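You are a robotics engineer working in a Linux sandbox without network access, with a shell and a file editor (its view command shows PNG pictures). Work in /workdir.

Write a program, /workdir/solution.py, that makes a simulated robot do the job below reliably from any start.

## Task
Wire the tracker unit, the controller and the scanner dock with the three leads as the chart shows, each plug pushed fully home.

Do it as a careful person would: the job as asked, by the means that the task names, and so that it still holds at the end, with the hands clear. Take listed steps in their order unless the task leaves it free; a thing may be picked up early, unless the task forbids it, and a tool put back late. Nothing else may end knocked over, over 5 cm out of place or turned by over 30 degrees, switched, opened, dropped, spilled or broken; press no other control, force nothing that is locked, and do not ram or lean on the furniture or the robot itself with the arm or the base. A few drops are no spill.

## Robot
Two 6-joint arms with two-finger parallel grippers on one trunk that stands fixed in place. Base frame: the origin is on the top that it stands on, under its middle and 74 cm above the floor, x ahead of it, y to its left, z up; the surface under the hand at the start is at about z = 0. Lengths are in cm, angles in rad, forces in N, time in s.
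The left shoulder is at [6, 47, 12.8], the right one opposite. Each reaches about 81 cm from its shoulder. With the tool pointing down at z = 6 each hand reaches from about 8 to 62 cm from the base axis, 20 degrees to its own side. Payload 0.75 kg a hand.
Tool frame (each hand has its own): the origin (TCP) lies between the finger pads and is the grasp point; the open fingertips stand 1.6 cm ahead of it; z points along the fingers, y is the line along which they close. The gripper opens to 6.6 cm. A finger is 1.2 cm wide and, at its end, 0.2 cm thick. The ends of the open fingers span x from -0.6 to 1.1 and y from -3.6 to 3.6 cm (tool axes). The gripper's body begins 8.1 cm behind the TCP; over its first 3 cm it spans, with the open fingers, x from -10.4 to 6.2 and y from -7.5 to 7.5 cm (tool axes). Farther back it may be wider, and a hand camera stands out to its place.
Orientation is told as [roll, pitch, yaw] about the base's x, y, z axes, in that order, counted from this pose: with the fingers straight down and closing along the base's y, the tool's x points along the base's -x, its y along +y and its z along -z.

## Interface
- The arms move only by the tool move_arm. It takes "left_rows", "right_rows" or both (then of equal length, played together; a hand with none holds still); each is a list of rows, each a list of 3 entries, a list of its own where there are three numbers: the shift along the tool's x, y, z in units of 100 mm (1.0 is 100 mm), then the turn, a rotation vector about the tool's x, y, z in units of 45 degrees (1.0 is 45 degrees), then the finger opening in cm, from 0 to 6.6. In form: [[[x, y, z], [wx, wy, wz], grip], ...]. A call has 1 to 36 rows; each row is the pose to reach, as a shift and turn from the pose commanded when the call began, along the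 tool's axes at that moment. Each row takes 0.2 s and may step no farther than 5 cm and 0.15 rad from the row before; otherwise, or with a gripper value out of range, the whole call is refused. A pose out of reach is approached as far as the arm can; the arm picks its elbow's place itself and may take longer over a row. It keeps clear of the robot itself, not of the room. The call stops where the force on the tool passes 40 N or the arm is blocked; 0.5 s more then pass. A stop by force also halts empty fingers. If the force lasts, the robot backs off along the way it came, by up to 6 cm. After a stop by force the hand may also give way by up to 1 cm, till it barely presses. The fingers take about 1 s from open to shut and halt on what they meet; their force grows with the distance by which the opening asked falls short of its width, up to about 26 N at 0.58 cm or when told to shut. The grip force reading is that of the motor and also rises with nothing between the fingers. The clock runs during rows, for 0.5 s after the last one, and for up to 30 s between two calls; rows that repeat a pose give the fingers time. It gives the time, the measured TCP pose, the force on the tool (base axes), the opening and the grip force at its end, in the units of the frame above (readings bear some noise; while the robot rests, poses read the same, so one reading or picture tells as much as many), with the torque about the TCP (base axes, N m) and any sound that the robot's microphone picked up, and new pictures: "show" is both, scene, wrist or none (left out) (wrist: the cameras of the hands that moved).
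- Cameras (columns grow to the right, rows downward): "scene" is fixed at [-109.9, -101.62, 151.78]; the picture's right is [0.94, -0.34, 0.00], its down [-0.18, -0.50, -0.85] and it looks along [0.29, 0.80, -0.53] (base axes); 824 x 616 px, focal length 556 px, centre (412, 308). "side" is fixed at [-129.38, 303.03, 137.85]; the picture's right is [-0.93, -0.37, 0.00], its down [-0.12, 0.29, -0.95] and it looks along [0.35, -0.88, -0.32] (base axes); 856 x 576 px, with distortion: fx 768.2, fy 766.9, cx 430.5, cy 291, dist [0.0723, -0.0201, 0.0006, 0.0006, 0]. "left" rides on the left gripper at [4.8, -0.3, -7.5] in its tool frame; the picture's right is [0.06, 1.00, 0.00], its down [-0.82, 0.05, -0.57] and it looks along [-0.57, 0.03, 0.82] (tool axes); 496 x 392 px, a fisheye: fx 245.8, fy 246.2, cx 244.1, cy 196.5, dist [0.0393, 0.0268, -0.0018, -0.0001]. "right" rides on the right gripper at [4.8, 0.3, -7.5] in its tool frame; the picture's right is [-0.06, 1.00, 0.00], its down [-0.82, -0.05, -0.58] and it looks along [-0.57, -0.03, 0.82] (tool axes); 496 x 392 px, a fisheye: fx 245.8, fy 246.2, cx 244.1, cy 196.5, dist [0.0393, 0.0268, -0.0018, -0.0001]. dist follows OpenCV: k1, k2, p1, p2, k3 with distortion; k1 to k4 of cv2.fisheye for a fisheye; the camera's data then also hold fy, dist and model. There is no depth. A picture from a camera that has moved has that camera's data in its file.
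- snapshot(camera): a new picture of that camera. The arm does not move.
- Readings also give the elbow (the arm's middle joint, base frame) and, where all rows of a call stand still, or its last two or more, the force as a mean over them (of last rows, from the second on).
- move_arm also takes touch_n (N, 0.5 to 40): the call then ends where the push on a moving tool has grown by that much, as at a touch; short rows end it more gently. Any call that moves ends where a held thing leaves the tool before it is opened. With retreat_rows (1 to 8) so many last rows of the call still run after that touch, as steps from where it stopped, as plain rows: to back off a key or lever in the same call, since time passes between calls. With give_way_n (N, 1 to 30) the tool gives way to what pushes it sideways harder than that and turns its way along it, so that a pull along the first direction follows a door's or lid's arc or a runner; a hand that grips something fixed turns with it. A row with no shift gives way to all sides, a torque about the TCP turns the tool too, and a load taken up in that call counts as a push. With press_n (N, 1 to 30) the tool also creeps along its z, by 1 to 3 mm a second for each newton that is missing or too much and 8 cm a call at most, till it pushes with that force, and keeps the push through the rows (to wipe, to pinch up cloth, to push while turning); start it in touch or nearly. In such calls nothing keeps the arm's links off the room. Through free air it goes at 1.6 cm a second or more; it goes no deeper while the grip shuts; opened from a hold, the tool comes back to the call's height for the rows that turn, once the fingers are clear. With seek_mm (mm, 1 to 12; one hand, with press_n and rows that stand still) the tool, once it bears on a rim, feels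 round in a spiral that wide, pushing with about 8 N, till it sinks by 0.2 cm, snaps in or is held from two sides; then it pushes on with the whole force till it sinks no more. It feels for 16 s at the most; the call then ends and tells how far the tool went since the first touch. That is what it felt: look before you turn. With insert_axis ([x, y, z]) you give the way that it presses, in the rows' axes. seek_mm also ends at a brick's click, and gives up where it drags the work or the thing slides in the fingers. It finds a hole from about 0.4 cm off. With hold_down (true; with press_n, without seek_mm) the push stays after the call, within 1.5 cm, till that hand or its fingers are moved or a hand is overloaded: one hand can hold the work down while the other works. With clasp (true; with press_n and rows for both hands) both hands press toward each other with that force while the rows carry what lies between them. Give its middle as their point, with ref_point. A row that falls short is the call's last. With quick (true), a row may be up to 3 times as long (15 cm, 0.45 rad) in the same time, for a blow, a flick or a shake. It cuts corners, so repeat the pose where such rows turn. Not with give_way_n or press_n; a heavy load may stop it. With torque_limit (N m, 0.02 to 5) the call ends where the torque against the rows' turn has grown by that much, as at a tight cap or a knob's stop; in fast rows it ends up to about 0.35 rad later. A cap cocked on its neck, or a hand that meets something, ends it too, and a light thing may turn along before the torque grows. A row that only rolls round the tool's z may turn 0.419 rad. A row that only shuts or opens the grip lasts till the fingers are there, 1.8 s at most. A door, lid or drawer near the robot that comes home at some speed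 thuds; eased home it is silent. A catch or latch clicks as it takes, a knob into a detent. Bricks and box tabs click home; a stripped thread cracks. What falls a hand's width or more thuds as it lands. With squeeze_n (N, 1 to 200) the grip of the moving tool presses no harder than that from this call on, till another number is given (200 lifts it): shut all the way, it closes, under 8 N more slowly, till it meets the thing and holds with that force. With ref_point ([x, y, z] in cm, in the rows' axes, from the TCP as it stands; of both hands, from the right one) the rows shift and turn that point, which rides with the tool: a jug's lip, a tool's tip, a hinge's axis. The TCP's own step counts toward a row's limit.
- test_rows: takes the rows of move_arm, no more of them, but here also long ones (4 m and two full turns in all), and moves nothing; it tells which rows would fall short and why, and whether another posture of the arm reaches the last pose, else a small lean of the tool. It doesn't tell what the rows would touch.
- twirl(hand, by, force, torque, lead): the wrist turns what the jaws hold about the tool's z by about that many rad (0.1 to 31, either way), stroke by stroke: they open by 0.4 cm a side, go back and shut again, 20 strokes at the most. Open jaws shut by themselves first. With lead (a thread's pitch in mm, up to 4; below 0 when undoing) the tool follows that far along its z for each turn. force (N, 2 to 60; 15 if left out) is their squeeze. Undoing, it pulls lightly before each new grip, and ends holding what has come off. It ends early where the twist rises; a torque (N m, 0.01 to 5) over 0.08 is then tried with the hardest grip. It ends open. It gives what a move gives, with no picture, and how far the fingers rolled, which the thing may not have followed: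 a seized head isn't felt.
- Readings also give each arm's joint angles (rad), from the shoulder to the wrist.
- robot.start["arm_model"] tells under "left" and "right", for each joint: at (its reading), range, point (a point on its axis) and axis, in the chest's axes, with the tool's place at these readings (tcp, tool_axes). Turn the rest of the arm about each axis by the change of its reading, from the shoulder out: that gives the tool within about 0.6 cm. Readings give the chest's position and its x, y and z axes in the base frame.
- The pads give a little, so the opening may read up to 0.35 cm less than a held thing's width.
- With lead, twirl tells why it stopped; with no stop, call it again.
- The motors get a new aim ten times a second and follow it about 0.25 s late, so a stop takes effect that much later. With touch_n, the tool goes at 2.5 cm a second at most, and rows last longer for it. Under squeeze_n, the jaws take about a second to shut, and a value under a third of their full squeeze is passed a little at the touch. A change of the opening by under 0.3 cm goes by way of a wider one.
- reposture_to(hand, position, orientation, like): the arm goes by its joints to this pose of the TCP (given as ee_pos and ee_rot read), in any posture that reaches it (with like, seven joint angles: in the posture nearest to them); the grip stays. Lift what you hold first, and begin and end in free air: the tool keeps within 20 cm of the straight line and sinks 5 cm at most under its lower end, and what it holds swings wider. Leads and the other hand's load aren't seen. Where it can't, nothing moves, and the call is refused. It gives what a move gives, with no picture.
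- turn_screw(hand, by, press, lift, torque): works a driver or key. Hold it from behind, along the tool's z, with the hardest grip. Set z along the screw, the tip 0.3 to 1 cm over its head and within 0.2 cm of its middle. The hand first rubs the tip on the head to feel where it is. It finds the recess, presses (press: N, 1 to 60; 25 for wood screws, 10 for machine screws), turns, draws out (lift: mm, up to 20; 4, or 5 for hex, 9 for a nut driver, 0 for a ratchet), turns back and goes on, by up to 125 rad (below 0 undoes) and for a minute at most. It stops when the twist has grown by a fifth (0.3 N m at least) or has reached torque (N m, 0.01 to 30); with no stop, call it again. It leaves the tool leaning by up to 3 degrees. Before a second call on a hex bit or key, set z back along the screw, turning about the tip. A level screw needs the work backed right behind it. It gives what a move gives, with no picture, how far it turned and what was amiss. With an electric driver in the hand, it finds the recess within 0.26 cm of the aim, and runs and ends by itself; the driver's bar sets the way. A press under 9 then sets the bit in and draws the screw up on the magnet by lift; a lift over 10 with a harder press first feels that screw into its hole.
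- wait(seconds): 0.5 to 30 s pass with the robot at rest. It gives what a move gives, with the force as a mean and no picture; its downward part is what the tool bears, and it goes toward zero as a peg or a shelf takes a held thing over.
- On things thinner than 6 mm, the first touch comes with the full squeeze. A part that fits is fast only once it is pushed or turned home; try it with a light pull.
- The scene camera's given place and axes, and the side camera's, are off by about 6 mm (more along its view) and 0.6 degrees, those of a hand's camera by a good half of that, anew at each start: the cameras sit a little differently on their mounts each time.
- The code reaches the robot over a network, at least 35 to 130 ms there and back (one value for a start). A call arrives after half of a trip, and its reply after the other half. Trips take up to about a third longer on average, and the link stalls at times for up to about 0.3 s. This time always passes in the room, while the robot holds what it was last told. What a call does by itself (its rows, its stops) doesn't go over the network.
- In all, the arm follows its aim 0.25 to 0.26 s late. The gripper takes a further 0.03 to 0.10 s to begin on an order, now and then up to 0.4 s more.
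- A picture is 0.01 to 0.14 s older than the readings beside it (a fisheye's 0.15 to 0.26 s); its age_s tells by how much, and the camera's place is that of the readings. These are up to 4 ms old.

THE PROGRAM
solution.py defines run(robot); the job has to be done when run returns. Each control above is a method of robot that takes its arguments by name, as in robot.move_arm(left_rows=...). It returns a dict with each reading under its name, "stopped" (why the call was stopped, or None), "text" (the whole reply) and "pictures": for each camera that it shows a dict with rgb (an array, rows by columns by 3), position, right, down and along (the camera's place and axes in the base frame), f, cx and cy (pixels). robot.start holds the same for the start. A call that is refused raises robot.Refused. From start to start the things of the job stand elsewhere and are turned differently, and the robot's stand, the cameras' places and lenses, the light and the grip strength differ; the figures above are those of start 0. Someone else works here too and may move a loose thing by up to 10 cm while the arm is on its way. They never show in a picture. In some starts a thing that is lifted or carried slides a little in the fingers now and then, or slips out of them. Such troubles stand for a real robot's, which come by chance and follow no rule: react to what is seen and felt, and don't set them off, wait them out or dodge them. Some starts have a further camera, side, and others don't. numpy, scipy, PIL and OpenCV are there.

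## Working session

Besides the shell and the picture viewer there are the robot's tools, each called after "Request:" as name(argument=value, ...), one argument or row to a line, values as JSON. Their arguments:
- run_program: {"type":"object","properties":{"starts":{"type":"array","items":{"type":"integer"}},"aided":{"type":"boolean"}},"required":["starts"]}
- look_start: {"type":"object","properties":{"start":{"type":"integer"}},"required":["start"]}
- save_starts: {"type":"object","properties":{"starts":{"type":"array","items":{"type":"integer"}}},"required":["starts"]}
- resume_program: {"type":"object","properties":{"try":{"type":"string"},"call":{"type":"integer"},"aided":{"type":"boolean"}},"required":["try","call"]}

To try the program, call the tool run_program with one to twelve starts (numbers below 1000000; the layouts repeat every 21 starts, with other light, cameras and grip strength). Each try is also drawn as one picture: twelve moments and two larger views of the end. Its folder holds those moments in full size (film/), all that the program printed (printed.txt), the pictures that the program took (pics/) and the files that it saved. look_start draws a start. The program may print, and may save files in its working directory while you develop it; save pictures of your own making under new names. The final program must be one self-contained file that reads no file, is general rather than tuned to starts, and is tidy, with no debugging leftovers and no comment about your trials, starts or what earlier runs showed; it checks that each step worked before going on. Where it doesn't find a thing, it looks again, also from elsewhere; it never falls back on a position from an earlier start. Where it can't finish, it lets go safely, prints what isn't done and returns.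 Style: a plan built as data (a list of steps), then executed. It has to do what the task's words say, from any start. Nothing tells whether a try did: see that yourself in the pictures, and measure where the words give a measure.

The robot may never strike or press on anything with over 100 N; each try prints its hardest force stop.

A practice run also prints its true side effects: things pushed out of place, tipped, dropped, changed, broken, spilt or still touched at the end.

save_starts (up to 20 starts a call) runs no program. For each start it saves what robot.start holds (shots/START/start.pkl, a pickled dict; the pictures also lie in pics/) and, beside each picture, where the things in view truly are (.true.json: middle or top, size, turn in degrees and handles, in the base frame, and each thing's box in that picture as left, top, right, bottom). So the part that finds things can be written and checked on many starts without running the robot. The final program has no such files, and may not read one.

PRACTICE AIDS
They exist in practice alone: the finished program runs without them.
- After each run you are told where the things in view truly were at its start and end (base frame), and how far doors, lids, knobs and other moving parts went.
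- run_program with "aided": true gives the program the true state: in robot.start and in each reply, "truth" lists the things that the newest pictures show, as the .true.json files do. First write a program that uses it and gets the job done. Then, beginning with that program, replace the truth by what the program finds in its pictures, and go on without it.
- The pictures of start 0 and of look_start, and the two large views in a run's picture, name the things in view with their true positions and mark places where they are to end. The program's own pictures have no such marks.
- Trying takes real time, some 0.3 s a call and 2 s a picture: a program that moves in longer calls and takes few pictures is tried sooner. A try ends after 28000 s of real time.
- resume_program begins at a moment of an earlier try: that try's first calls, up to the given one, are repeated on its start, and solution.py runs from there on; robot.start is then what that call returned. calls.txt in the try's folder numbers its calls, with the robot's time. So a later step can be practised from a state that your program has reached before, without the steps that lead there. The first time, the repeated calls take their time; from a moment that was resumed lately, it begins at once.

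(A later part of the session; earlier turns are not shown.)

Request:
run_program(
  starts=[151,152,153,154,155,156,157,158,159,160,161,162],
  aided=false,
)

```text
start 151: the program ran to its end; ended at 745 s after 475 calls; force stops 0; side effects: none; picture: runs/039_start151/film.png
truly, at the start (base frame, cm): blue lead middle [8.9, 16.0, 0.3]; blue plug middle [18.4, 27.0, 0.8], turned -95.0 degrees; blue plug middle [16.3, 3.1, 0.8], turned -95.0 degrees; green lead middle [0.2, -5.3, 0.5]; green plug middle [5.4, 7.9, 0.8], turned -76.0 degrees; green plug middle [11.1, -14.4, 0.8], turned -75.0 degrees; yellow lead middle [6.3, 2.6, 0.3]; yellow plug middle [23.1, 39.0, 0.8], turned -92.0 degrees; yellow plug middle [20.6, -34.9, 0.8], turned -92.0 degrees; wiring chart middle [59.7, 14.9, 13.3], turned -87.0 degrees; lead carton middle [59.0, -37.0, 3.5], turned -96.0 degrees
truly, at the end (base frame, cm): blue lead middle [18.7, 20.8, 3.1]; blue plug middle [27.0, 32.5, 4.9], turned -90.0 degrees; blue plug middle [27.0, 8.5, 5.0], turned -90.0 degrees; green lead middle [17.6, -14.2, 3.0]; green plug middle [26.9, -5.5, 5.0], turned -90.0 degrees; green plug middle [26.9, -22.5, 5.0], turned -90.0 degrees; yellow lead middle [10.2, 4.4, 1.3]; yellow plug middle [27.9, 40.0, 5.0], turned -90.0 degrees; yellow plug middle [27.9, -30.0, 5.0], turned -90.0 degrees; lead carton middle [59.0, -37.0, 3.5], turned -96.0 degrees; wiring chart middle [59.7, 14.9, 13.3], turned -87.0 degrees
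all three leads are connected

start 152: the program ran to its end; ended at 644 s after 417 calls; force stops 0; side effects: none; picture: runs/039_start152/film.png
truly, at the start (base frame, cm): blue lead middle [11.8, 26.3, 0.3]; blue plug middle [23.5, 35.2, 0.8], turned -108.0 degrees; blue plug middle [16.3, 12.3, 0.8], turned -108.0 degrees; green lead middle [6.7, -11.0, 0.3]; green plug middle [18.5, -3.1, 0.8], turned -110.0 degrees; green plug middle [10.5, -24.7, 0.8], turned -111.0 degrees; yellow lead middle [5.4, 15.7, 0.3]; yellow plug middle [21.0, 52.7, 0.8], turned -90.0 degrees; yellow plug middle [20.9, -21.4, 0.8], turned -90.0 degrees; wiring chart middle [61.2, 5.8, 13.3], turned -89.0 degrees; lead carton middle [59.0, -37.0, 3.5], turned -96.0 degrees
truly, at the end (base frame, cm): blue lead middle [18.7, 20.5, 3.3]; blue plug middle [27.0, 32.5, 5.0], turned -90.0 degrees; blue plug middle [27.0, 8.5, 5.0], turned -90.0 degrees; green lead middle [17.7, -14.0, 2.5]; green plug middle [26.9, -5.5, 5.0], turned -91.0 degrees; green plug middle [26.9, -22.5, 5.0], turned -90.0 degrees; yellow lead middle [12.3, 5.7, 1.1]; yellow plug middle [27.9, 40.0, 5.0], turned -89.0 degrees; yellow plug middle [27.9, -30.0, 5.0], turned -90.0 degrees; lead carton middle [59.0, -37.0, 3.5], turned -96.0 degrees
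all three leads are connected

start 153: the program ran to its end; ended at 878 s after 610 calls; force stops 0; side effects: none; picture: runs/039_start153/film.png
truly, at the start (base frame, cm): blue lead middle [2.7, 21.8, 0.4]; blue plug middle [14.7, 30.4, 0.8], turned -109.0 degrees; blue plug middle [6.8, 7.6, 0.8], turned -109.0 degrees; green lead middle [5.9, -12.9, 0.4]; green plug middle [14.8, -2.5, 0.8], turned -99.0 degrees; green plug middle [13.5, -25.6, 0.8], turned -100.0 degrees; yellow lead middle [8.0, 13.1, 0.3]; yellow plug middle [24.5, 49.5, 0.8], turned -91.0 degrees; yellow plug middle [22.9, -24.5, 0.8], turned -94.0 degrees; wiring chart middle [56.4, 8.5, 13.3], turned -90.0 degrees; lead carton middle [59.0, -37.0, 3.5], turned -96.0 degrees
truly, at the end (base frame, cm): blue lead middle [19.0, 20.5, 2.7]; blue plug middle [27.0, 32.5, 5.0], turned -90.0 degrees; blue plug middle [27.0, 8.5, 5.0], turned -90.0 degrees; green lead middle [17.7, -13.8, 2.5]; green plug middle [26.9, -5.5, 5.0], turned -90.0 degrees; green plug middle [26.9, -22.5, 5.0], turned -90.0 degrees; yellow lead middle [14.1, 4.2, 1.2]; yellow plug middle [27.9, 40.0, 5.0], turned -89.0 degrees; yellow plug middle [27.9, -30.0, 5.0], turned -90.0 degrees; lead carton middle [59.0, -37.0, 3.5], turned -96.0 degrees
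all three leads are connected

start 154: the program ran to its end; ended at 678 s after 442 calls; force stops 0; side effects: none; picture: runs/039_start154/film.png
truly, at the start (base frame, cm): blue lead middle [6.3, 5.1, 0.3]; blue plug middle [19.8, 10.4, 0.8], turned -126.0 degrees; blue plug middle [6.8, -9.8, 0.8], turned -124.0 degrees; green lead middle [11.2, -13.3, 0.3]; green plug middle [21.4, -3.4, 0.8], turned -100.0 degrees; green plug middle [17.5, -26.1, 0.8], turned -100.0 degrees; yellow lead middle [7.4, -7.4, 0.3]; yellow plug middle [22.0, 29.9, 0.8], turned -87.0 degrees; yellow plug middle [23.4, -44.1, 0.8], turned -89.0 degrees; lead carton middle [59.0, -47.0, 3.5], turned -96.0 degrees
truly, at the end (base frame, cm): blue lead middle [19.1, 10.4, 2.5]; blue plug middle [27.0, 22.5, 5.0], turned -90.0 degrees; blue plug middle [27.0, -1.5, 5.0], turned -90.0 degrees; green lead middle [17.6, -24.1, 2.8]; green plug middle [26.9, -15.5, 5.0], turned -90.0 degrees; green plug middle [26.9, -32.5, 4.9], turned -90.0 degrees; yellow lead middle [15.1, -4.3, 1.3]; yellow plug middle [27.9, 30.0, 5.0], turned -90.0 degrees; yellow plug middle [27.9, -40.0, 5.0], turned -90.0 degrees; lead carton middle [59.0, -47.0, 3.5], turned -96.0 degrees
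all three leads are connected

start 155: the program ran to its end; ended at 713 s after 465 calls; force stops 0; side effects: none; picture: runs/039_start155/film.png
truly, at the start (base frame, cm): blue lead middle [8.1, 26.7, 0.3]; blue plug middle [21.6, 32.5, 0.8], turned -122.0 degrees; blue plug middle [9.1, 12.0, 0.8], turned -121.0 degrees; green lead middle [9.1, -7.1, 0.3]; green plug middle [20.9, 0.7, 0.8], turned -111.0 degrees; green plug middle [12.7, -20.9, 0.8], turned -111.0 degrees; yellow lead middle [5.4, 2.3, 0.3]; yellow plug middle [19.4, 39.9, 0.8], turned -88.0 degrees; yellow plug middle [22.4, -34.0, 0.8], turned -88.0 degrees; wiring chart middle [61.3, 5.4, 13.3], turned -89.0 degrees; lead carton middle [59.0, -37.0, 3.5], turned -96.0 degrees
truly, at the end (base frame, cm): blue lead middle [18.7, 20.5, 3.2]; blue plug middle [27.0, 32.5, 5.0], turned -90.0 degrees; blue plug middle [27.0, 8.5, 4.9], turned -90.0 degrees; green lead middle [17.4, -14.0, 3.4]; green plug middle [26.9, -5.5, 5.0], turned -91.0 degrees; green plug middle [26.9, -22.5, 5.0], turned -90.0 degrees; yellow lead middle [10.3, 4.3, 1.3]; yellow plug middle [27.9, 40.0, 5.0], turned -90.0 degrees; yellow plug middle [27.9, -30.0, 5.0], turned -90.0 degrees; lead carton middle [59.0, -37.0, 3.5], turned -96.0 degrees
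all three leads are connected

start 156: the program ran to its end; ended at 716 s after 469 calls; force stops 0; side effects: none; picture: runs/039_start156/film.png
truly, at the start (base frame, cm): blue lead middle [12.0, 20.1, 0.3]; blue plug middle [23.7, 29.0, 0.8], turned -107.0 degrees; blue plug middle [16.6, 6.1, 0.8], turned -107.0 degrees; green lead middle [3.0, -4.0, 0.3]; green plug middle [5.6, 10.0, 0.8], turned -65.0 degrees; green plug middle [15.4, -10.8, 0.8], turned -65.0 degrees; yellow lead middle [1.8, 5.6, 0.3]; yellow plug middle [21.9, 40.5, 0.8], turned -97.0 degrees; yellow plug middle [12.9, -33.0, 0.8], turned -97.0 degrees; wiring chart middle [55.9, 6.4, 13.3], turned -93.0 degrees
truly, at the end (base frame, cm): blue lead middle [18.9, 20.5, 2.7]; blue plug middle [27.0, 32.5, 4.9], turned -90.0 degrees; blue plug middle [27.0, 8.5, 5.0], turned -90.0 degrees; green lead middle [17.6, -14.0, 3.0]; green plug middle [26.9, -5.5, 5.0], turned -90.0 degrees; green plug middle [26.9, -22.5, 5.0], turned -90.0 degrees; yellow lead middle [10.5, 4.6, 1.3]; yellow plug middle [27.9, 40.0, 5.0], turned -90.0 degrees; yellow plug middle [27.9, -30.0, 5.0], turned -90.0 degrees; lead carton middle [59.0, -37.0, 3.5], turned -96.0 degrees
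all three leads are connected

start 157: the program ran to its end; ended at 649 s after 419 calls; force stops 0; side effects: none; picture: runs/039_start157/film.png
truly, at the start (base frame, cm): blue lead middle [3.2, 19.6, 0.4]; blue plug middle [10.8, 31.8, 0.8], turned -88.0 degrees; blue plug middle [12.9, 8.5, 0.8], turned -86.0 degrees; green lead middle [11.4, -9.6, 0.3]; green plug middle [22.8, -1.1, 0.8], turned -108.0 degrees; green plug middle [15.8, -23.1, 0.8], turned -108.0 degrees; yellow lead middle [7.6, -9.2, 0.3]; yellow plug middle [19.0, 29.3, 0.8], turned -85.0 degrees; yellow plug middle [27.1, -44.3, 0.8], turned -84.0 degrees; wiring chart middle [57.9, -2.4, 13.3], turned -82.0 degrees; lead carton middle [59.0, -37.0, 3.5], turned -96.0 degrees
truly, at the end (base frame, cm): blue lead middle [18.7, 20.5, 3.2]; blue plug middle [27.0, 32.5, 5.0], turned -90.0 degrees; blue plug middle [27.0, 8.5, 5.0], turned -90.0 degrees; green lead middle [17.5, -14.0, 3.1]; green plug middle [26.9, -5.5, 5.0], turned -91.0 degrees; green plug middle [26.9, -22.5, 5.0], turned -90.0 degrees; yellow lead middle [13.4, 3.3, 1.3]; yellow plug middle [27.9, 40.0, 5.0], turned -90.0 degrees; yellow plug middle [27.9, -30.0, 5.0], turned -89.0 degrees; lead carton middle [59.0, -37.0, 3.5], turned -96.0 degrees
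all three leads are connected

start 158: the program ran to its end; ended at 743 s after 483 calls; force stops 0; side effects: none; picture: runs/039_start158/film.png
truly, at the start (base frame, cm): blue lead middle [7.9, 20.5, 0.3]; blue plug middle [10.7, 35.0, 0.8], turned -65.0 degrees; blue plug middle [20.6, 13.1, 0.8], turned -65.0 degrees; green lead middle [6.9, -9.7, 0.5]; green plug middle [13.6, 2.3, 0.9], turned -88.0 degrees; green plug middle [16.9, -20.4, 0.9], turned -87.0 degrees; yellow lead middle [11.4, -3.8, 0.3]; yellow plug middle [22.8, 34.4, 0.8], turned -85.0 degrees; yellow plug middle [31.4, -39.1, 0.8], turned -84.0 degrees; wiring chart middle [58.2, -0.2, 13.3], turned -81.0 degrees; lead carton middle [59.0, -37.0, 3.5], turned -96.0 degrees
truly, at the end (base frame, cm): blue lead middle [18.9, 20.4, 2.7]; blue plug middle [27.0, 32.5, 5.0], turned -90.0 degrees; blue plug middle [27.0, 8.5, 5.0], turned -90.0 degrees; green lead middle [17.8, -13.9, 2.5]; green plug middle [26.9, -5.5, 5.0], turned -91.0 degrees; green plug middle [26.9, -22.5, 5.0], turned -90.0 degrees; yellow lead middle [14.1, 5.3, 1.4]; yellow plug middle [27.9, 40.0, 5.0], turned -90.0 degrees; yellow plug middle [27.9, -30.0, 5.0], turned -90.0 degrees; lead carton middle [59.0, -37.0, 3.5], turned -96.0 degrees
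all three leads are connected

start 159: the program ran to its end; ended at 701 s after 465 calls; force stops 0; side effects: none; picture: runs/039_start159/film.png
truly, at the start (base frame, cm): blue lead middle [9.3, 24.6, 0.3]; blue plug middle [22.6, 31.0, 0.8], turned -119.0 degrees; blue plug middle [11.0, 10.0, 0.8], turned -119.0 degrees; green lead middle [8.9, -8.6, 0.3]; green plug middle [18.4, 1.9, 0.8], turned -96.0 degrees; green plug middle [15.8, -21.0, 0.8], turned -96.0 degrees; yellow lead middle [0.5, 0.3, 0.3]; yellow plug middle [17.3, 36.7, 0.8], turned -92.0 degrees; yellow plug middle [14.8, -37.3, 0.8], turned -92.0 degrees; wiring chart middle [56.8, 4.7, 13.3], turned -89.0 degrees; lead carton middle [59.0, -37.0, 3.5], turned -96.0 degrees
truly, at the end (base frame, cm): blue lead middle [18.7, 20.5, 3.2]; blue plug middle [27.0, 32.5, 4.9], turned -90.0 degrees; blue plug middle [27.0, 8.5, 5.0], turned -90.0 degrees; green lead middle [17.5, -13.8, 3.2]; green plug middle [26.8, -5.5, 5.1], turned -91.0 degrees; green plug middle [26.9, -22.5, 5.0], turned -90.0 degrees; yellow lead middle [10.1, 4.8, 1.3]; yellow plug middle [27.9, 40.0, 5.0], turned -90.0 degrees; yellow plug middle [27.9, -30.0, 5.0], turned -90.0 degrees; lead carton middle [59.0, -37.0, 3.5], turned -96.0 degrees
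all three leads are connected

start 160: the program ran to its end; ended at 692 s after 469 calls; force stops 0; side effects: none; picture: runs/039_start160/film.png
truly, at the start (base frame, cm): blue lead middle [11.2, 12.8, 0.3]; blue plug middle [23.3, 21.2, 0.8], turned -110.0 degrees; blue plug middle [15.2, -1.4, 0.8], turned -110.0 degrees; green lead middle [9.3, -17.9, 0.3]; green plug middle [21.8, -11.2, 0.8], turned -116.0 degrees; green plug middle [11.7, -31.9, 0.8], turned -116.0 degrees; yellow lead middle [4.2, -6.4, 0.3]; yellow plug middle [18.8, 31.0, 0.8], turned -89.0 degrees; yellow plug middle [20.7, -43.0, 0.8], turned -89.0 degrees; lead carton middle [59.0, -47.0, 3.5], turned -96.0 degrees
truly, at the end (base frame, cm): blue lead middle [18.7, 10.5, 3.3]; blue plug middle [27.0, 22.5, 5.0], turned -90.0 degrees; blue plug middle [27.0, -1.5, 5.0], turned -90.0 degrees; green lead middle [17.7, -23.6, 2.8]; green plug middle [26.9, -15.5, 5.0], turned -91.0 degrees; green plug middle [26.9, -32.5, 5.0], turned -90.0 degrees; yellow lead middle [10.2, -5.1, 1.4]; yellow plug middle [27.9, 30.0, 5.0], turned -90.0 degrees; yellow plug middle [27.9, -40.0, 5.0], turned -90.0 degrees; lead carton middle [59.0, -47.0, 3.5], turned -96.0 degrees
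all three leads are connected

start 161: the program ran to its end; ended at 693 s after 452 calls; force stops 0; side effects: none; picture: runs/039_start161/film.png
truly, at the start (base frame, cm): blue lead middle [9.5, 19.9, 0.3]; blue plug middle [19.9, 30.3, 0.8], turned -100.0 degrees; blue plug middle [15.9, 6.6, 0.8], turned -100.0 degrees; green lead middle [15.6, -10.3, 0.3]; green plug middle [23.4, 1.5, 0.8], turned -88.0 degrees; green plug middle [24.3, -21.5, 0.8], turned -88.0 degrees; yellow lead middle [2.6, 4.4, 0.3]; yellow plug middle [20.9, 40.1, 0.8], turned -94.0 degrees; yellow plug middle [15.3, -33.7, 0.8], turned -94.0 degrees; wiring chart middle [59.8, 0.9, 13.3], turned -90.0 degrees; lead carton middle [59.0, -37.0, 3.5], turned -96.0 degrees
truly, at the end (base frame, cm): blue lead middle [18.7, 20.5, 3.2]; blue plug middle [27.0, 32.5, 4.9], turned -90.0 degrees; blue plug middle [27.0, 8.5, 5.0], turned -90.0 degrees; green lead middle [17.6, -13.9, 2.9]; green plug middle [26.9, -5.5, 5.0], turned -90.0 degrees; green plug middle [26.9, -22.5, 4.9], turned -90.0 degrees; yellow lead middle [9.9, 5.6, 1.3]; yellow plug middle [27.9, 40.0, 5.0], turned -89.0 degrees; yellow plug middle [27.9, -30.0, 5.0], turned -90.0 degrees; lead carton middle [59.0, -37.0, 3.5], turned -96.0 degrees
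all three leads are connected

start 162: the program ran to its end; ended at 818 s after 599 calls; force stops 0; side effects: none; picture: runs/039_start162/film.png
truly, at the start (base frame, cm): blue lead middle [10.2, 21.0, 0.3]; blue plug middle [14.8, 35.0, 0.8], turned -73.0 degrees; blue plug middle [21.9, 12.0, 0.8], turned -73.0 degrees; green lead middle [7.9, -9.8, 0.3]; green plug middle [10.6, 4.1, 0.8], turned -66.0 degrees; green plug middle [20.3, -16.7, 0.8], turned -65.0 degrees; yellow lead middle [5.8, 14.1, 0.3]; yellow plug middle [20.8, 51.4, 0.8], turned -89.0 degrees; yellow plug middle [21.9, -22.6, 0.8], turned -89.0 degrees; wiring chart middle [56.8, 1.5, 13.3], turned -91.0 degrees
truly, at the end (base frame, cm): blue lead middle [18.7, 20.5, 3.2]; blue plug middle [27.0, 32.5, 5.0], turned -90.0 degrees; blue plug middle [27.0, 8.5, 5.0], turned -90.0 degrees; green lead middle [17.6, -14.0, 2.9]; green plug middle [26.9, -5.5, 5.0], turned -90.0 degrees; green plug middle [26.9, -22.5, 5.0], turned -90.0 degrees; yellow lead middle [10.6, 4.6, 1.2]; yellow plug middle [27.9, 40.0, 5.0], turned -90.0 degrees; yellow plug middle [27.9, -30.0, 5.0], turned -90.0 degrees; lead carton middle [59.0, -37.0, 3.5], turned -96.0 degrees
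all three leads are connected
```

View /workdir/runs/039_start159/film.png

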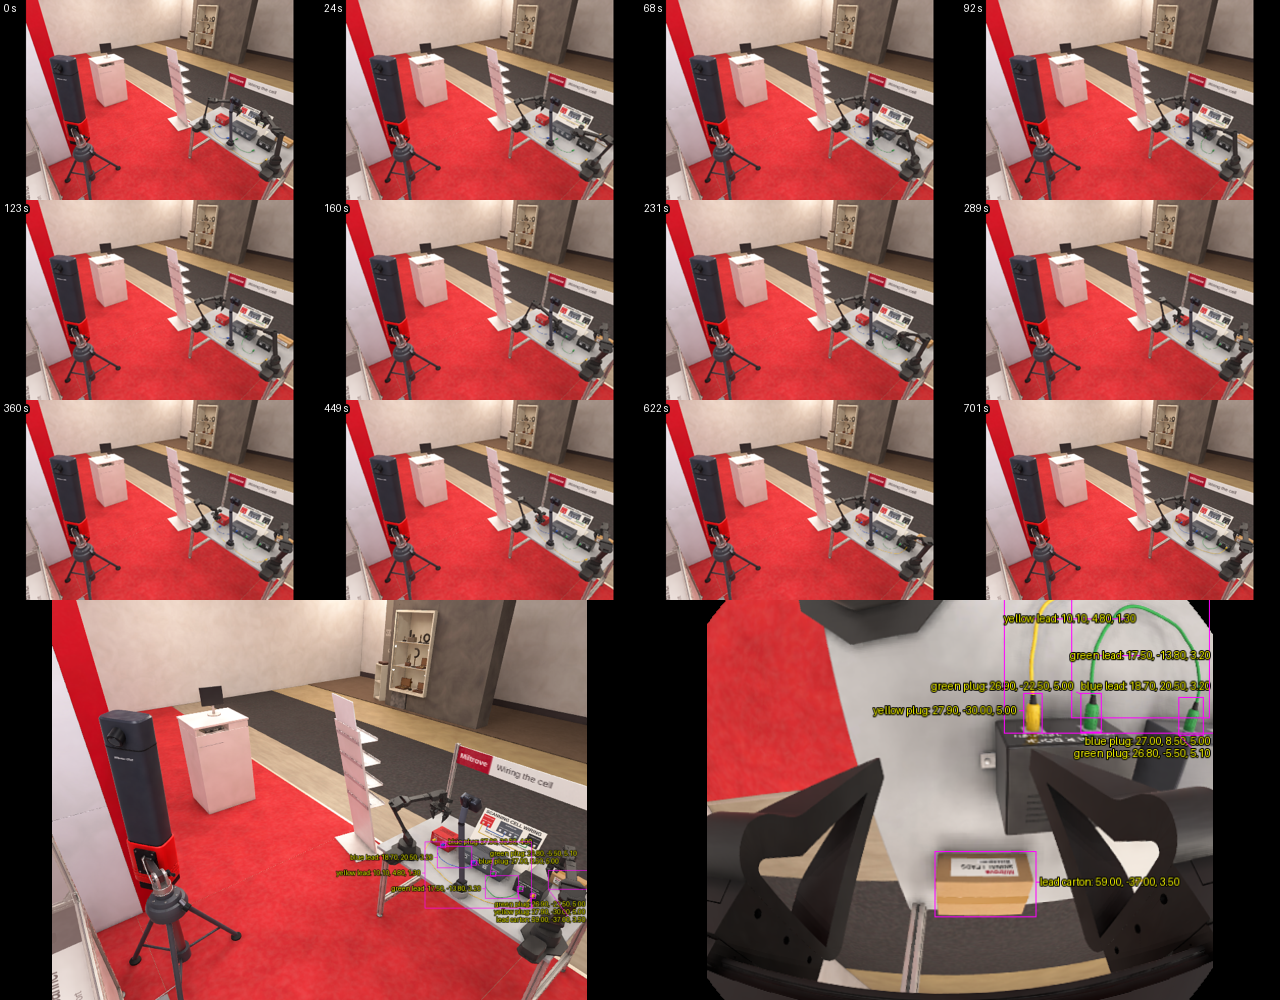

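```bash
cd /workdir && ls runs/039_start159 runs/039_start159/film && ls runs/039_start159/pics | head -30 && for r in runs/039_*; do echo $r: $(cat $r/printed.txt); done; cmp solution.py runs/039_start159/solution.py && echo same; cp solution.py old/solution_039_clean.py
```

```text
runs/039_start159:
calls.txt
film
film.png
pics
printed.txt
solution.py

runs/039_start159/film:
00_0s.png
01_24s.png
02_68s.png
03_92s.png
04_123s.png
05_160s.png
06_231s.png
07_289s.png
08_360s.png
09_449s.png
10_622s.png
11_701s.png
000_left.json
000_left.png
000_right.json
000_right.png
000_scene.json
000_scene.png
000_side.json
000_side.png
004_left.json
004_left.png
006_left.json
006_left.png
009_left.json
009_left.png
011_left.json
011_left.png
015_right.json
015_right.png
018_right.json
018_right.png
020_right.json
020_right.png
023_right.json
023_right.png
027_left.json
027_left.png
029_left.json
029_left.png
032_left.json
032_left.png
runs/039_start151: all three leads are connected
runs/039_start152: all three leads are connected
runs/039_start153: all three leads are connected
runs/039_start154: all three leads are connected
runs/039_start155: all three leads are connected
runs/039_start156: all three leads are connected
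runs/039_start157: all three leads are connected
runs/039_start158: all three leads are connected
runs/039_start159: all three leads are connected
runs/039_start160: all three leads are connected
runs/039_start161: all three leads are connected
runs/039_start162: all three leads are connected
same
```

```bash
cd /workdir && sed -n 1,40p runs/039_start159/calls.txt | cut -c1-200; echo ...; for r in runs/039_*; do echo $r $(grep -ci 'thud' $r/calls.txt) $(grep -ci 'left the tool' $r/calls.txt) $(grep -ci 'snap\b' $r/calls.txt) $(grep -ci 'stopped\|block' $r/calls.txt); done
```

```text
1 3.4 s move_arm
2 6.6 s move_arm
3 6.7 s snapshot
4 9.4 s move_arm
5 9.5 s snapshot
6 12.3 s move_arm
7 12.4 s snapshot
8 15.4 s move_arm
9 15.4 s snapshot
10 19.0 s move_arm
11 21.6 s move_arm
12 21.6 s snapshot
13 24.4 s move_arm
14 24.5 s snapshot
15 27.3 s move_arm
16 27.4 s snapshot
17 30.3 s move_arm
18 30.4 s snapshot
19 34.6 s move_arm
20 38.8 s move_arm
21 38.9 s snapshot
22 43.6 s move_arm
23 43.6 s snapshot
24 48.4 s move_arm
25 48.5 s snapshot
26 52.9 s move_arm
27 55.1 s move_arm
28 55.1 s snapshot
29 59.5 s move_arm
30 59.5 s snapshot
31 63.1 s move_arm
32 63.2 s snapshot
33 63.6 s test_rows
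34 63.7 s test_rows
35 66.5 s move_arm
36 66.5 s snapshot
37 66.8 s test_rows
38 68.4 s move_arm
39 69.6 s move_arm
40 70.8 s move_arm
...
runs/039_start151 0 0 0 0
runs/039_start152 0 0 0 0
runs/039_start153 0 0 0 0
runs/039_start154 0 0 0 0
runs/039_start155 0 0 0 0
runs/039_start156 0 0 0 0
runs/039_start157 0 0 0 0
runs/039_start158 0 0 0 0
runs/039_start159 0 0 0 0
runs/039_start160 0 0 0 0
runs/039_start161 0 0 0 0
runs/039_start162 0 0 0 0
```

```bash
cd /workdir && python3 - <<'E'
import glob, os, cv2, numpy as np
tiles=[]
for r in sorted(glob.glob('runs/039_*')):
    ps=sorted(p for p in glob.glob(r+'/pics/*.png') if not os.path.basename(p).startswith('000'))
    im=cv2.imread(ps[8])
    im=cv2.rotate(im,cv2.ROTATE_180)
    im=im[20:300,40:456].copy()
    cv2.putText(im,r[-3:]+' '+os.path.basename(ps[8])[:3],(4,16),0,0.5,(0,255,255),1)
    tiles.append(im)
cv2.imwrite('/tmp/charts.png',np.vstack([np.hstack(tiles[i:i+3]) for i in range(0,12,3)]))
E
```

```text
(no output)
```

View /tmp/charts.png

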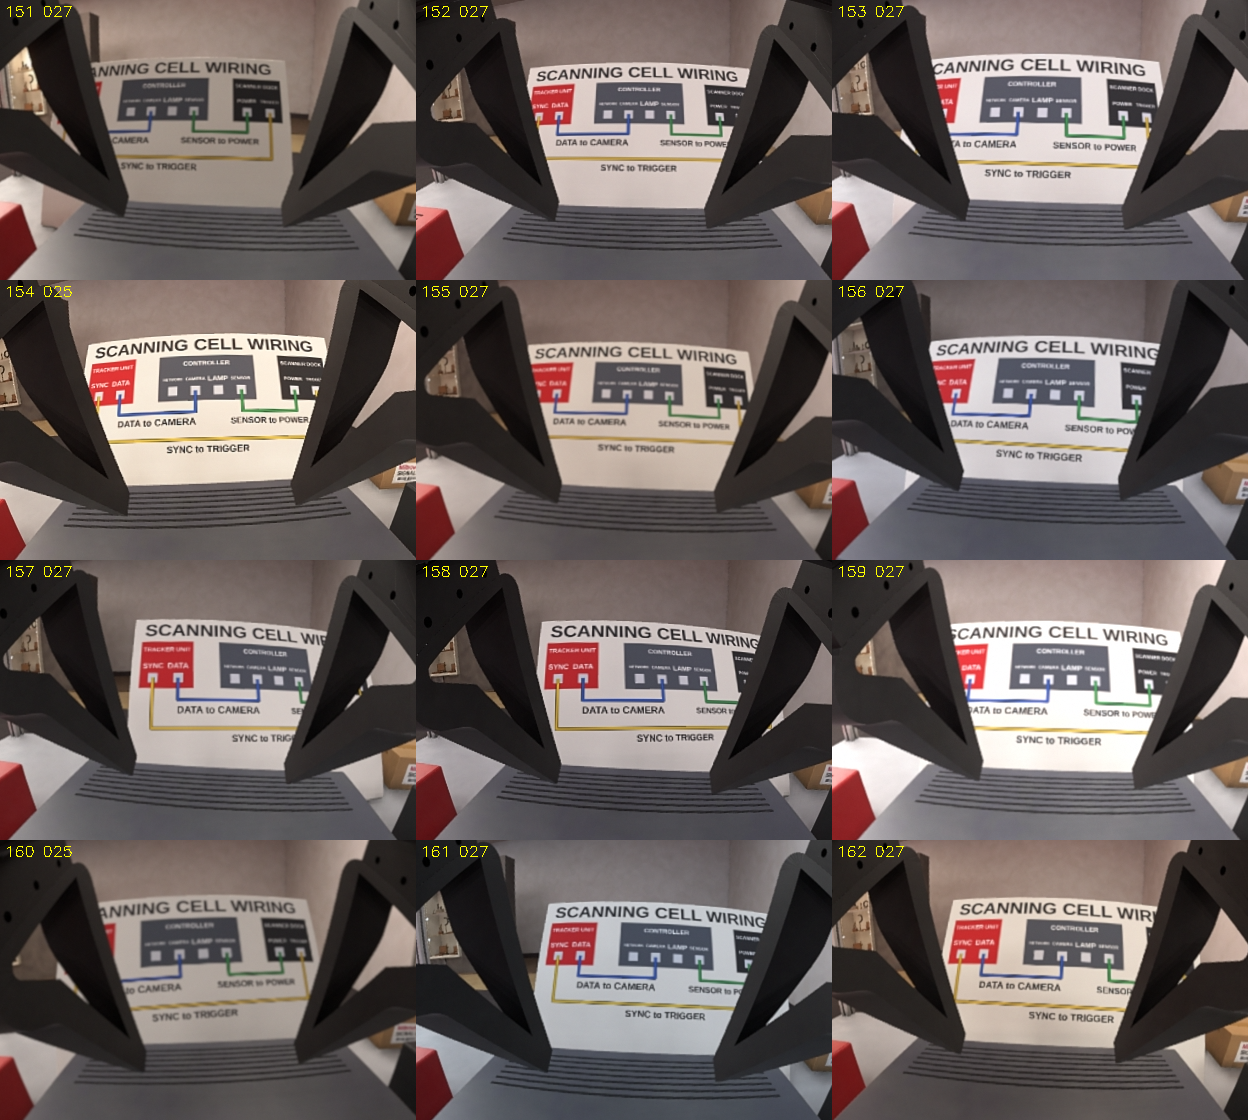

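Request:
run_program(
  starts=[163,164,165,166,167,168,169,170,171,172,173,174],
  aided=false,
)

```text
start 163: the program ran to its end; ended at 688 s after 428 calls; force stops 0; side effects: none; picture: runs/040_start163/film.png
truly, at the start (base frame, cm): blue lead middle [10.4, 25.1, 0.3]; blue plug middle [23.3, 32.2, 0.8], turned -116.0 degrees; blue plug middle [12.9, 10.6, 0.8], turned -116.0 degrees; green lead middle [11.2, -5.7, 0.3]; green plug middle [19.5, 5.8, 0.8], turned -90.0 degrees; green plug middle [19.6, -17.3, 0.8], turned -90.0 degrees; yellow lead middle [7.3, 12.4, 0.3]; yellow plug middle [24.9, 48.5, 0.8], turned -93.0 degrees; yellow plug middle [20.7, -25.4, 0.8], turned -93.0 degrees; wiring chart middle [61.5, 0.5, 13.3], turned -90.0 degrees; lead carton middle [59.0, -37.0, 3.5], turned -96.0 degrees
truly, at the end (base frame, cm): blue lead middle [18.7, 20.5, 3.3]; blue plug middle [27.0, 32.5, 5.0], turned -90.0 degrees; blue plug middle [27.0, 8.5, 5.0], turned -90.0 degrees; green lead middle [17.5, -13.9, 3.1]; green plug middle [26.9, -5.5, 5.0], turned -91.0 degrees; green plug middle [26.9, -22.5, 5.0], turned -90.0 degrees; yellow lead middle [10.8, 4.1, 1.1]; yellow plug middle [27.9, 40.0, 5.0], turned -90.0 degrees; yellow plug middle [27.9, -30.0, 5.0], turned -90.0 degrees; lead carton middle [59.0, -37.0, 3.5], turned -96.0 degrees
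all three leads are connected

start 164: the program ran to its end; ended at 732 s after 503 calls; force stops 0; side effects: none; picture: runs/040_start164/film.png
truly, at the start (base frame, cm): blue lead middle [12.3, 12.6, 0.3]; blue plug middle [23.1, 22.6, 0.8], turned -102.0 degrees; blue plug middle [18.2, -0.9, 0.8], turned -102.0 degrees; green lead middle [7.5, -19.5, 0.3]; green plug middle [16.9, -8.9, 0.8], turned -96.0 degrees; green plug middle [14.5, -31.8, 0.8], turned -96.0 degrees; yellow lead middle [1.0, -1.8, 0.3]; yellow plug middle [13.8, 36.3, 0.8], turned -86.0 degrees; yellow plug middle [19.2, -37.5, 0.8], turned -86.0 degrees; lead carton middle [59.0, -47.0, 3.5], turned -96.0 degrees; wiring chart middle [57.9, -2.7, 13.3], turned -87.0 degrees
truly, at the end (base frame, cm): blue lead middle [18.7, 10.5, 3.3]; blue plug middle [27.0, 22.5, 5.0], turned -90.0 degrees; blue plug middle [27.0, -1.5, 5.0], turned -90.0 degrees; green lead middle [17.5, -23.9, 3.2]; green plug middle [26.9, -15.5, 5.0], turned -90.0 degrees; green plug middle [26.9, -32.5, 5.0], turned -90.0 degrees; yellow lead middle [10.2, -4.3, 1.3]; yellow plug middle [27.9, 30.0, 5.0], turned -90.0 degrees; yellow plug middle [27.9, -40.0, 5.0], turned -90.0 degrees; lead carton middle [59.0, -47.0, 3.5], turned -96.0 degrees
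all three leads are connected

start 165: the program ran to its end; ended at 871 s after 537 calls; force stops 0; side effects: none; picture: runs/040_start165/film.png
truly, at the start (base frame, cm): blue lead middle [2.8, 5.0, 0.3]; blue plug middle [8.4, 19.1, 0.8], turned -74.0 degrees; blue plug middle [13.7, -4.4, 0.8], turned -73.0 degrees; green lead middle [6.4, -27.3, 0.3]; green plug middle [7.3, -12.8, 0.8], turned -54.0 degrees; green plug middle [19.3, -32.5, 0.8], turned -55.0 degrees; yellow lead middle [1.8, -11.8, 0.3]; yellow plug middle [14.7, 27.8, 0.8], turned -77.0 degrees; yellow plug middle [22.8, -45.8, 0.8], turned -86.0 degrees; lead carton middle [59.0, -47.0, 3.5], turned -96.0 degrees
truly, at the end (base frame, cm): blue lead middle [18.9, 10.4, 2.7]; blue plug middle [27.0, 22.5, 5.0], turned -90.0 degrees; blue plug middle [27.0, -1.5, 5.0], turned -90.0 degrees; green lead middle [17.5, -23.9, 3.1]; green plug middle [26.9, -15.5, 5.0], turned -90.0 degrees; green plug middle [26.9, -32.5, 5.0], turned -90.0 degrees; yellow lead middle [14.7, -5.0, 1.3]; yellow plug middle [27.9, 30.0, 5.0], turned -90.0 degrees; yellow plug middle [27.9, -40.0, 5.0], turned -91.0 degrees; lead carton middle [59.0, -47.0, 3.5], turned -96.0 degrees
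connect CAMERA: stopped in row 10 (right hand): the held thing left the tool; the commanded pose is now the measured one
all three leads are connected

start 166: the program ran to its end; ended at 776 s after 500 calls; force stops 0; side effects: none; picture: runs/040_start166/film.png
truly, at the start (base frame, cm): blue lead middle [12.4, 8.3, 0.3]; blue plug middle [17.9, 22.0, 0.8], turned -76.0 degrees; blue plug middle [23.5, -1.3, 0.8], turned -76.0 degrees; green lead middle [5.5, -24.3, 0.3]; green plug middle [6.9, -10.1, 0.8], turned -60.0 degrees; green plug middle [18.5, -30.1, 0.8], turned -60.0 degrees; yellow lead middle [0.6, -7.0, 0.2]; yellow plug middle [9.7, 32.0, 0.8], turned -80.0 degrees; yellow plug middle [22.1, -40.9, 0.8], turned -80.0 degrees
truly, at the end (base frame, cm): blue lead middle [18.7, 10.5, 3.5]; blue plug middle [27.0, 22.5, 5.0], turned -90.0 degrees; blue plug middle [27.0, -1.5, 5.0], turned -90.0 degrees; green lead middle [17.4, -24.0, 3.5]; green plug middle [26.9, -15.5, 5.0], turned -90.0 degrees; green plug middle [26.9, -32.5, 5.0], turned -90.0 degrees; yellow lead middle [10.0, -5.0, 1.2]; yellow plug middle [27.9, 30.0, 5.0], turned -90.0 degrees; yellow plug middle [27.9, -40.0, 5.0], turned -90.0 degrees; lead carton middle [59.0, -47.0, 3.5], turned -96.0 degrees
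all three leads are connected

start 167: the program ran to its end; ended at 709 s after 462 calls; force stops 0; side effects: none; picture: runs/040_start167/film.png
truly, at the start (base frame, cm): blue lead middle [6.2, 24.8, 0.3]; blue plug middle [19.3, 31.4, 0.8], turned -118.0 degrees; blue plug middle [8.1, 10.2, 0.8], turned -118.0 degrees; green lead middle [2.2, -6.5, 0.3]; green plug middle [12.3, 3.4, 0.8], turned -100.0 degrees; green plug middle [8.4, -19.3, 0.8], turned -100.0 degrees; yellow lead middle [15.5, 16.0, 0.5]; yellow plug middle [25.3, 51.9, 0.8], turned -95.0 degrees; yellow plug middle [18.9, -21.9, 0.8], turned -95.0 degrees; wiring chart middle [59.0, 9.5, 13.3], turned -96.0 degrees
truly, at the end (base frame, cm): blue lead middle [19.0, 20.5, 2.6]; blue plug middle [27.0, 32.5, 5.0], turned -90.0 degrees; blue plug middle [27.0, 8.5, 5.0], turned -90.0 degrees; green lead middle [17.7, -13.8, 2.8]; green plug middle [26.9, -5.5, 5.0], turned -90.0 degrees; green plug middle [26.9, -22.5, 5.0], turned -90.0 degrees; yellow lead middle [19.2, 7.0, 1.3]; yellow plug middle [27.9, 40.0, 5.0], turned -90.0 degrees; yellow plug middle [27.9, -30.0, 5.0], turned -90.0 degrees; lead carton middle [59.0, -37.0, 3.5], turned -96.0 degrees
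all three leads are connected

start 168: the program ran to its end; ended at 786 s after 525 calls; force stops 0; side effects: none; picture: runs/040_start168/film.png
truly, at the start (base frame, cm): blue lead middle [9.3, 27.5, 0.3]; blue plug middle [19.2, 38.4, 0.8], turned -97.0 degrees; blue plug middle [16.3, 14.6, 0.8], turned -97.0 degrees; green lead middle [14.6, -5.8, 0.3]; green plug middle [21.9, 6.4, 0.8], turned -85.0 degrees; green plug middle [23.9, -16.5, 0.8], turned -85.0 degrees; yellow lead middle [3.2, 17.3, 0.3]; yellow plug middle [21.8, 52.8, 0.8], turned -95.0 degrees; yellow plug middle [15.5, -20.9, 0.8], turned -95.0 degrees; wiring chart middle [57.3, 18.1, 13.3], turned -93.0 degrees
truly, at the end (base frame, cm): blue lead middle [18.7, 20.4, 3.2]; blue plug middle [27.0, 32.5, 4.9], turned -90.0 degrees; blue plug middle [27.0, 8.5, 5.0], turned -90.0 degrees; green lead middle [17.6, -13.8, 2.8]; green plug middle [26.9, -5.5, 5.0], turned -90.0 degrees; green plug middle [26.9, -22.5, 5.0], turned -90.0 degrees; yellow lead middle [11.2, 3.7, 1.3]; yellow plug middle [27.9, 40.0, 5.0], turned -89.0 degrees; yellow plug middle [27.9, -30.0, 5.0], turned -90.0 degrees; lead carton middle [59.0, -37.0, 3.5], turned -96.0 degrees; wiring chart middle [57.3, 18.1, 13.3], turned -93.0 degrees
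all three leads are connected

start 169: the program ran to its end; ended at 720 s after 450 calls; force stops 0; side effects: none; picture: runs/040_start169/film.png
truly, at the start (base frame, cm): blue lead middle [8.7, 20.9, 0.3]; blue plug middle [21.1, 28.8, 0.8], turned -112.0 degrees; blue plug middle [12.1, 6.6, 0.8], turned -112.0 degrees; green lead middle [10.3, -3.4, 0.9]; green plug middle [20.0, 7.9, 0.8], turned -98.0 degrees; green plug middle [16.7, -14.9, 0.8], turned -98.0 degrees; yellow lead middle [1.5, 3.4, 0.3]; yellow plug middle [19.5, 39.4, 0.8], turned -94.0 degrees; yellow plug middle [14.6, -34.5, 0.8], turned -94.0 degrees; wiring chart middle [55.5, 0.5, 13.3], turned -91.0 degrees; lead carton middle [59.0, -37.0, 3.5], turned -96.0 degrees
truly, at the end (base frame, cm): blue lead middle [18.7, 20.6, 3.2]; blue plug middle [27.0, 32.5, 5.0], turned -90.0 degrees; blue plug middle [27.0, 8.5, 5.0], turned -90.0 degrees; green lead middle [17.8, -15.3, 3.9]; green plug middle [26.9, -5.5, 5.0], turned -91.0 degrees; green plug middle [26.9, -22.5, 5.0], turned -90.0 degrees; yellow lead middle [10.1, 5.7, 1.3]; yellow plug middle [27.9, 40.0, 5.0], turned -90.0 degrees; yellow plug middle [27.9, -30.0, 5.0], turned -90.0 degrees; lead carton middle [59.0, -37.0, 3.5], turned -96.0 degrees
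all three leads are connected

start 170: the program ran to its end; ended at 667 s after 458 calls; force stops 0; side effects: none; picture: runs/040_start170/film.png
truly, at the start (base frame, cm): blue lead middle [7.3, 8.1, 0.3]; blue plug middle [12.7, 21.8, 0.8], turned -76.0 degrees; blue plug middle [18.4, -1.5, 0.8], turned -76.0 degrees; green lead middle [9.3, -27.1, 0.3]; green plug middle [13.8, -13.7, 0.8], turned -73.0 degrees; green plug middle [20.6, -35.7, 0.8], turned -73.0 degrees; yellow lead middle [3.3, -4.7, 0.3]; yellow plug middle [18.6, 32.4, 0.8], turned -90.0 degrees; yellow plug middle [19.2, -41.6, 0.8], turned -89.0 degrees; lead carton middle [59.0, -47.0, 3.5], turned -96.0 degrees
truly, at the end (base frame, cm): blue lead middle [18.7, 10.5, 3.4]; blue plug middle [27.1, 22.5, 5.0], turned -90.0 degrees; blue plug middle [27.0, -1.5, 5.0], turned -90.0 degrees; green lead middle [17.6, -23.9, 2.9]; green plug middle [26.9, -15.5, 5.0], turned -90.0 degrees; green plug middle [26.9, -32.5, 5.0], turned -90.0 degrees; yellow lead middle [9.7, -4.6, 1.5]; yellow plug middle [27.9, 30.0, 5.0], turned -90.0 degrees; yellow plug middle [27.9, -40.0, 5.0], turned -90.0 degrees; lead carton middle [59.0, -47.0, 3.5], turned -96.0 degrees
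all three leads are connected

start 171: the program ran to its end; ended at 827 s after 540 calls; force stops 0; side effects: none; picture: runs/040_start171/film.png
truly, at the start (base frame, cm): blue lead middle [9.1, 21.7, 0.3]; blue plug middle [13.9, 35.6, 0.8], turned -73.0 degrees; blue plug middle [20.8, 12.6, 0.8], turned -73.0 degrees; green lead middle [2.1, -6.5, 0.5]; green plug middle [6.7, 7.1, 0.8], turned -71.0 degrees; green plug middle [13.4, -14.8, 0.8], turned -72.0 degrees; yellow lead middle [5.3, 5.0, 0.3]; yellow plug middle [22.4, 41.2, 0.8], turned -93.0 degrees; yellow plug middle [19.1, -32.7, 0.8], turned -97.0 degrees; wiring chart middle [59.2, 3.4, 13.3], turned -91.0 degrees; lead carton middle [59.0, -37.0, 3.5], turned -96.0 degrees
truly, at the end (base frame, cm): blue lead middle [18.9, 20.5, 2.9]; blue plug middle [27.0, 32.5, 5.0], turned -90.0 degrees; blue plug middle [27.0, 8.5, 5.0], turned -90.0 degrees; green lead middle [17.4, -14.0, 3.4]; green plug middle [26.9, -5.5, 5.0], turned -90.0 degrees; green plug middle [26.9, -22.5, 5.0], turned -90.0 degrees; yellow lead middle [10.0, 4.6, 1.2]; yellow plug middle [27.9, 40.0, 5.0], turned -90.0 degrees; yellow plug middle [27.9, -30.0, 5.0], turned -90.0 degrees; lead carton middle [59.0, -37.0, 3.5], turned -96.0 degrees
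all three leads are connected

start 172: the program ran to its end; ended at 795 s after 566 calls; force stops 0; side effects: none; picture: runs/040_start172/film.png
truly, at the start (base frame, cm): blue lead middle [8.9, 16.0, 0.3]; blue plug middle [18.4, 27.0, 0.8], turned -95.0 degrees; blue plug middle [16.3, 3.1, 0.8], turned -95.0 degrees; green lead middle [0.2, -5.3, 0.5]; green plug middle [5.4, 7.9, 0.8], turned -76.0 degrees; green plug middle [11.1, -14.4, 0.8], turned -75.0 degrees; yellow lead middle [6.3, 2.6, 0.3]; yellow plug middle [23.1, 39.0, 0.8], turned -92.0 degrees; yellow plug middle [20.6, -34.9, 0.8], turned -92.0 degrees; wiring chart middle [59.7, 14.9, 13.3], turned -87.0 degrees; lead carton middle [59.0, -37.0, 3.5], turned -96.0 degrees
truly, at the end (base frame, cm): blue lead middle [18.7, 20.7, 3.4]; blue plug middle [27.0, 32.5, 5.0], turned -90.0 degrees; blue plug middle [27.0, 8.5, 5.0], turned -90.0 degrees; green lead middle [17.5, -14.0, 3.2]; green plug middle [26.9, -5.5, 5.0], turned -90.0 degrees; green plug middle [26.9, -22.5, 5.0], turned -90.0 degrees; yellow lead middle [10.8, 2.9, 1.3]; yellow plug middle [27.9, 40.0, 5.0], turned -90.0 degrees; yellow plug middle [27.9, -30.0, 5.0], turned -90.0 degrees; lead carton middle [59.0, -37.0, 3.5], turned -96.0 degrees; wiring chart middle [59.7, 14.9, 13.3], turned -87.0 degrees
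connect SENSOR: the fingers closed on nothing
all three leads are connected

start 173: the program ran to its end; ended at 772 s after 480 calls; force stops 0; side effects: none; picture: runs/040_start173/film.png
truly, at the start (base frame, cm): blue lead middle [11.8, 26.3, 0.3]; blue plug middle [23.5, 35.2, 0.8], turned -108.0 degrees; blue plug middle [16.3, 12.3, 0.8], turned -108.0 degrees; green lead middle [6.7, -11.0, 0.3]; green plug middle [18.5, -3.1, 0.8], turned -110.0 degrees; green plug middle [10.5, -24.7, 0.8], turned -111.0 degrees; yellow lead middle [5.4, 15.7, 0.3]; yellow plug middle [21.0, 52.7, 0.8], turned -90.0 degrees; yellow plug middle [20.9, -21.4, 0.8], turned -90.0 degrees; wiring chart middle [61.2, 5.8, 13.3], turned -89.0 degrees; lead carton middle [59.0, -37.0, 3.5], turned -96.0 degrees
truly, at the end (base frame, cm): blue lead middle [18.7, 20.5, 3.2]; blue plug middle [27.0, 32.5, 4.9], turned -89.0 degrees; blue plug middle [27.0, 8.5, 5.0], turned -91.0 degrees; green lead middle [17.7, -14.0, 2.5]; green plug middle [26.9, -5.5, 5.0], turned -90.0 degrees; green plug middle [26.9, -22.5, 5.0], turned -90.0 degrees; yellow lead middle [11.3, 5.9, 1.2]; yellow plug middle [27.9, 40.0, 5.0], turned -89.0 degrees; yellow plug middle [27.9, -30.0, 5.0], turned -90.0 degrees; lead carton middle [59.0, -37.0, 3.5], turned -96.0 degrees
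all three leads are connected

start 174: the program ran to its end; ended at 728 s after 493 calls; force stops 0; side effects: none; picture: runs/040_start174/film.png
truly, at the start (base frame, cm): blue lead middle [2.7, 21.8, 0.4]; blue plug middle [14.7, 30.4, 0.8], turned -109.0 degrees; blue plug middle [6.8, 7.6, 0.8], turned -109.0 degrees; green lead middle [5.9, -12.9, 0.4]; green plug middle [14.8, -2.5, 0.8], turned -99.0 degrees; green plug middle [13.5, -25.6, 0.8], turned -100.0 degrees; yellow lead middle [8.0, 13.1, 0.3]; yellow plug middle [24.5, 49.5, 0.8], turned -91.0 degrees; yellow plug middle [22.9, -24.5, 0.8], turned -94.0 degrees; wiring chart middle [56.4, 8.5, 13.3], turned -90.0 degrees; lead carton middle [59.0, -37.0, 3.5], turned -96.0 degrees
truly, at the end (base frame, cm): blue lead middle [18.9, 20.5, 2.7]; blue plug middle [27.0, 32.5, 4.9], turned -89.0 degrees; blue plug middle [27.0, 8.5, 5.0], turned -90.0 degrees; green lead middle [17.4, -13.9, 3.4]; green plug middle [26.9, -5.5, 5.0], turned -91.0 degrees; green plug middle [26.9, -22.5, 5.0], turned -90.0 degrees; yellow lead middle [16.9, 5.3, 2.6]; yellow plug middle [27.9, 40.0, 5.0], turned -89.0 degrees; yellow plug middle [27.9, -30.0, 5.0], turned -90.0 degrees; lead carton middle [59.0, -37.0, 3.5], turned -96.0 degrees
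all three leads are connected
```

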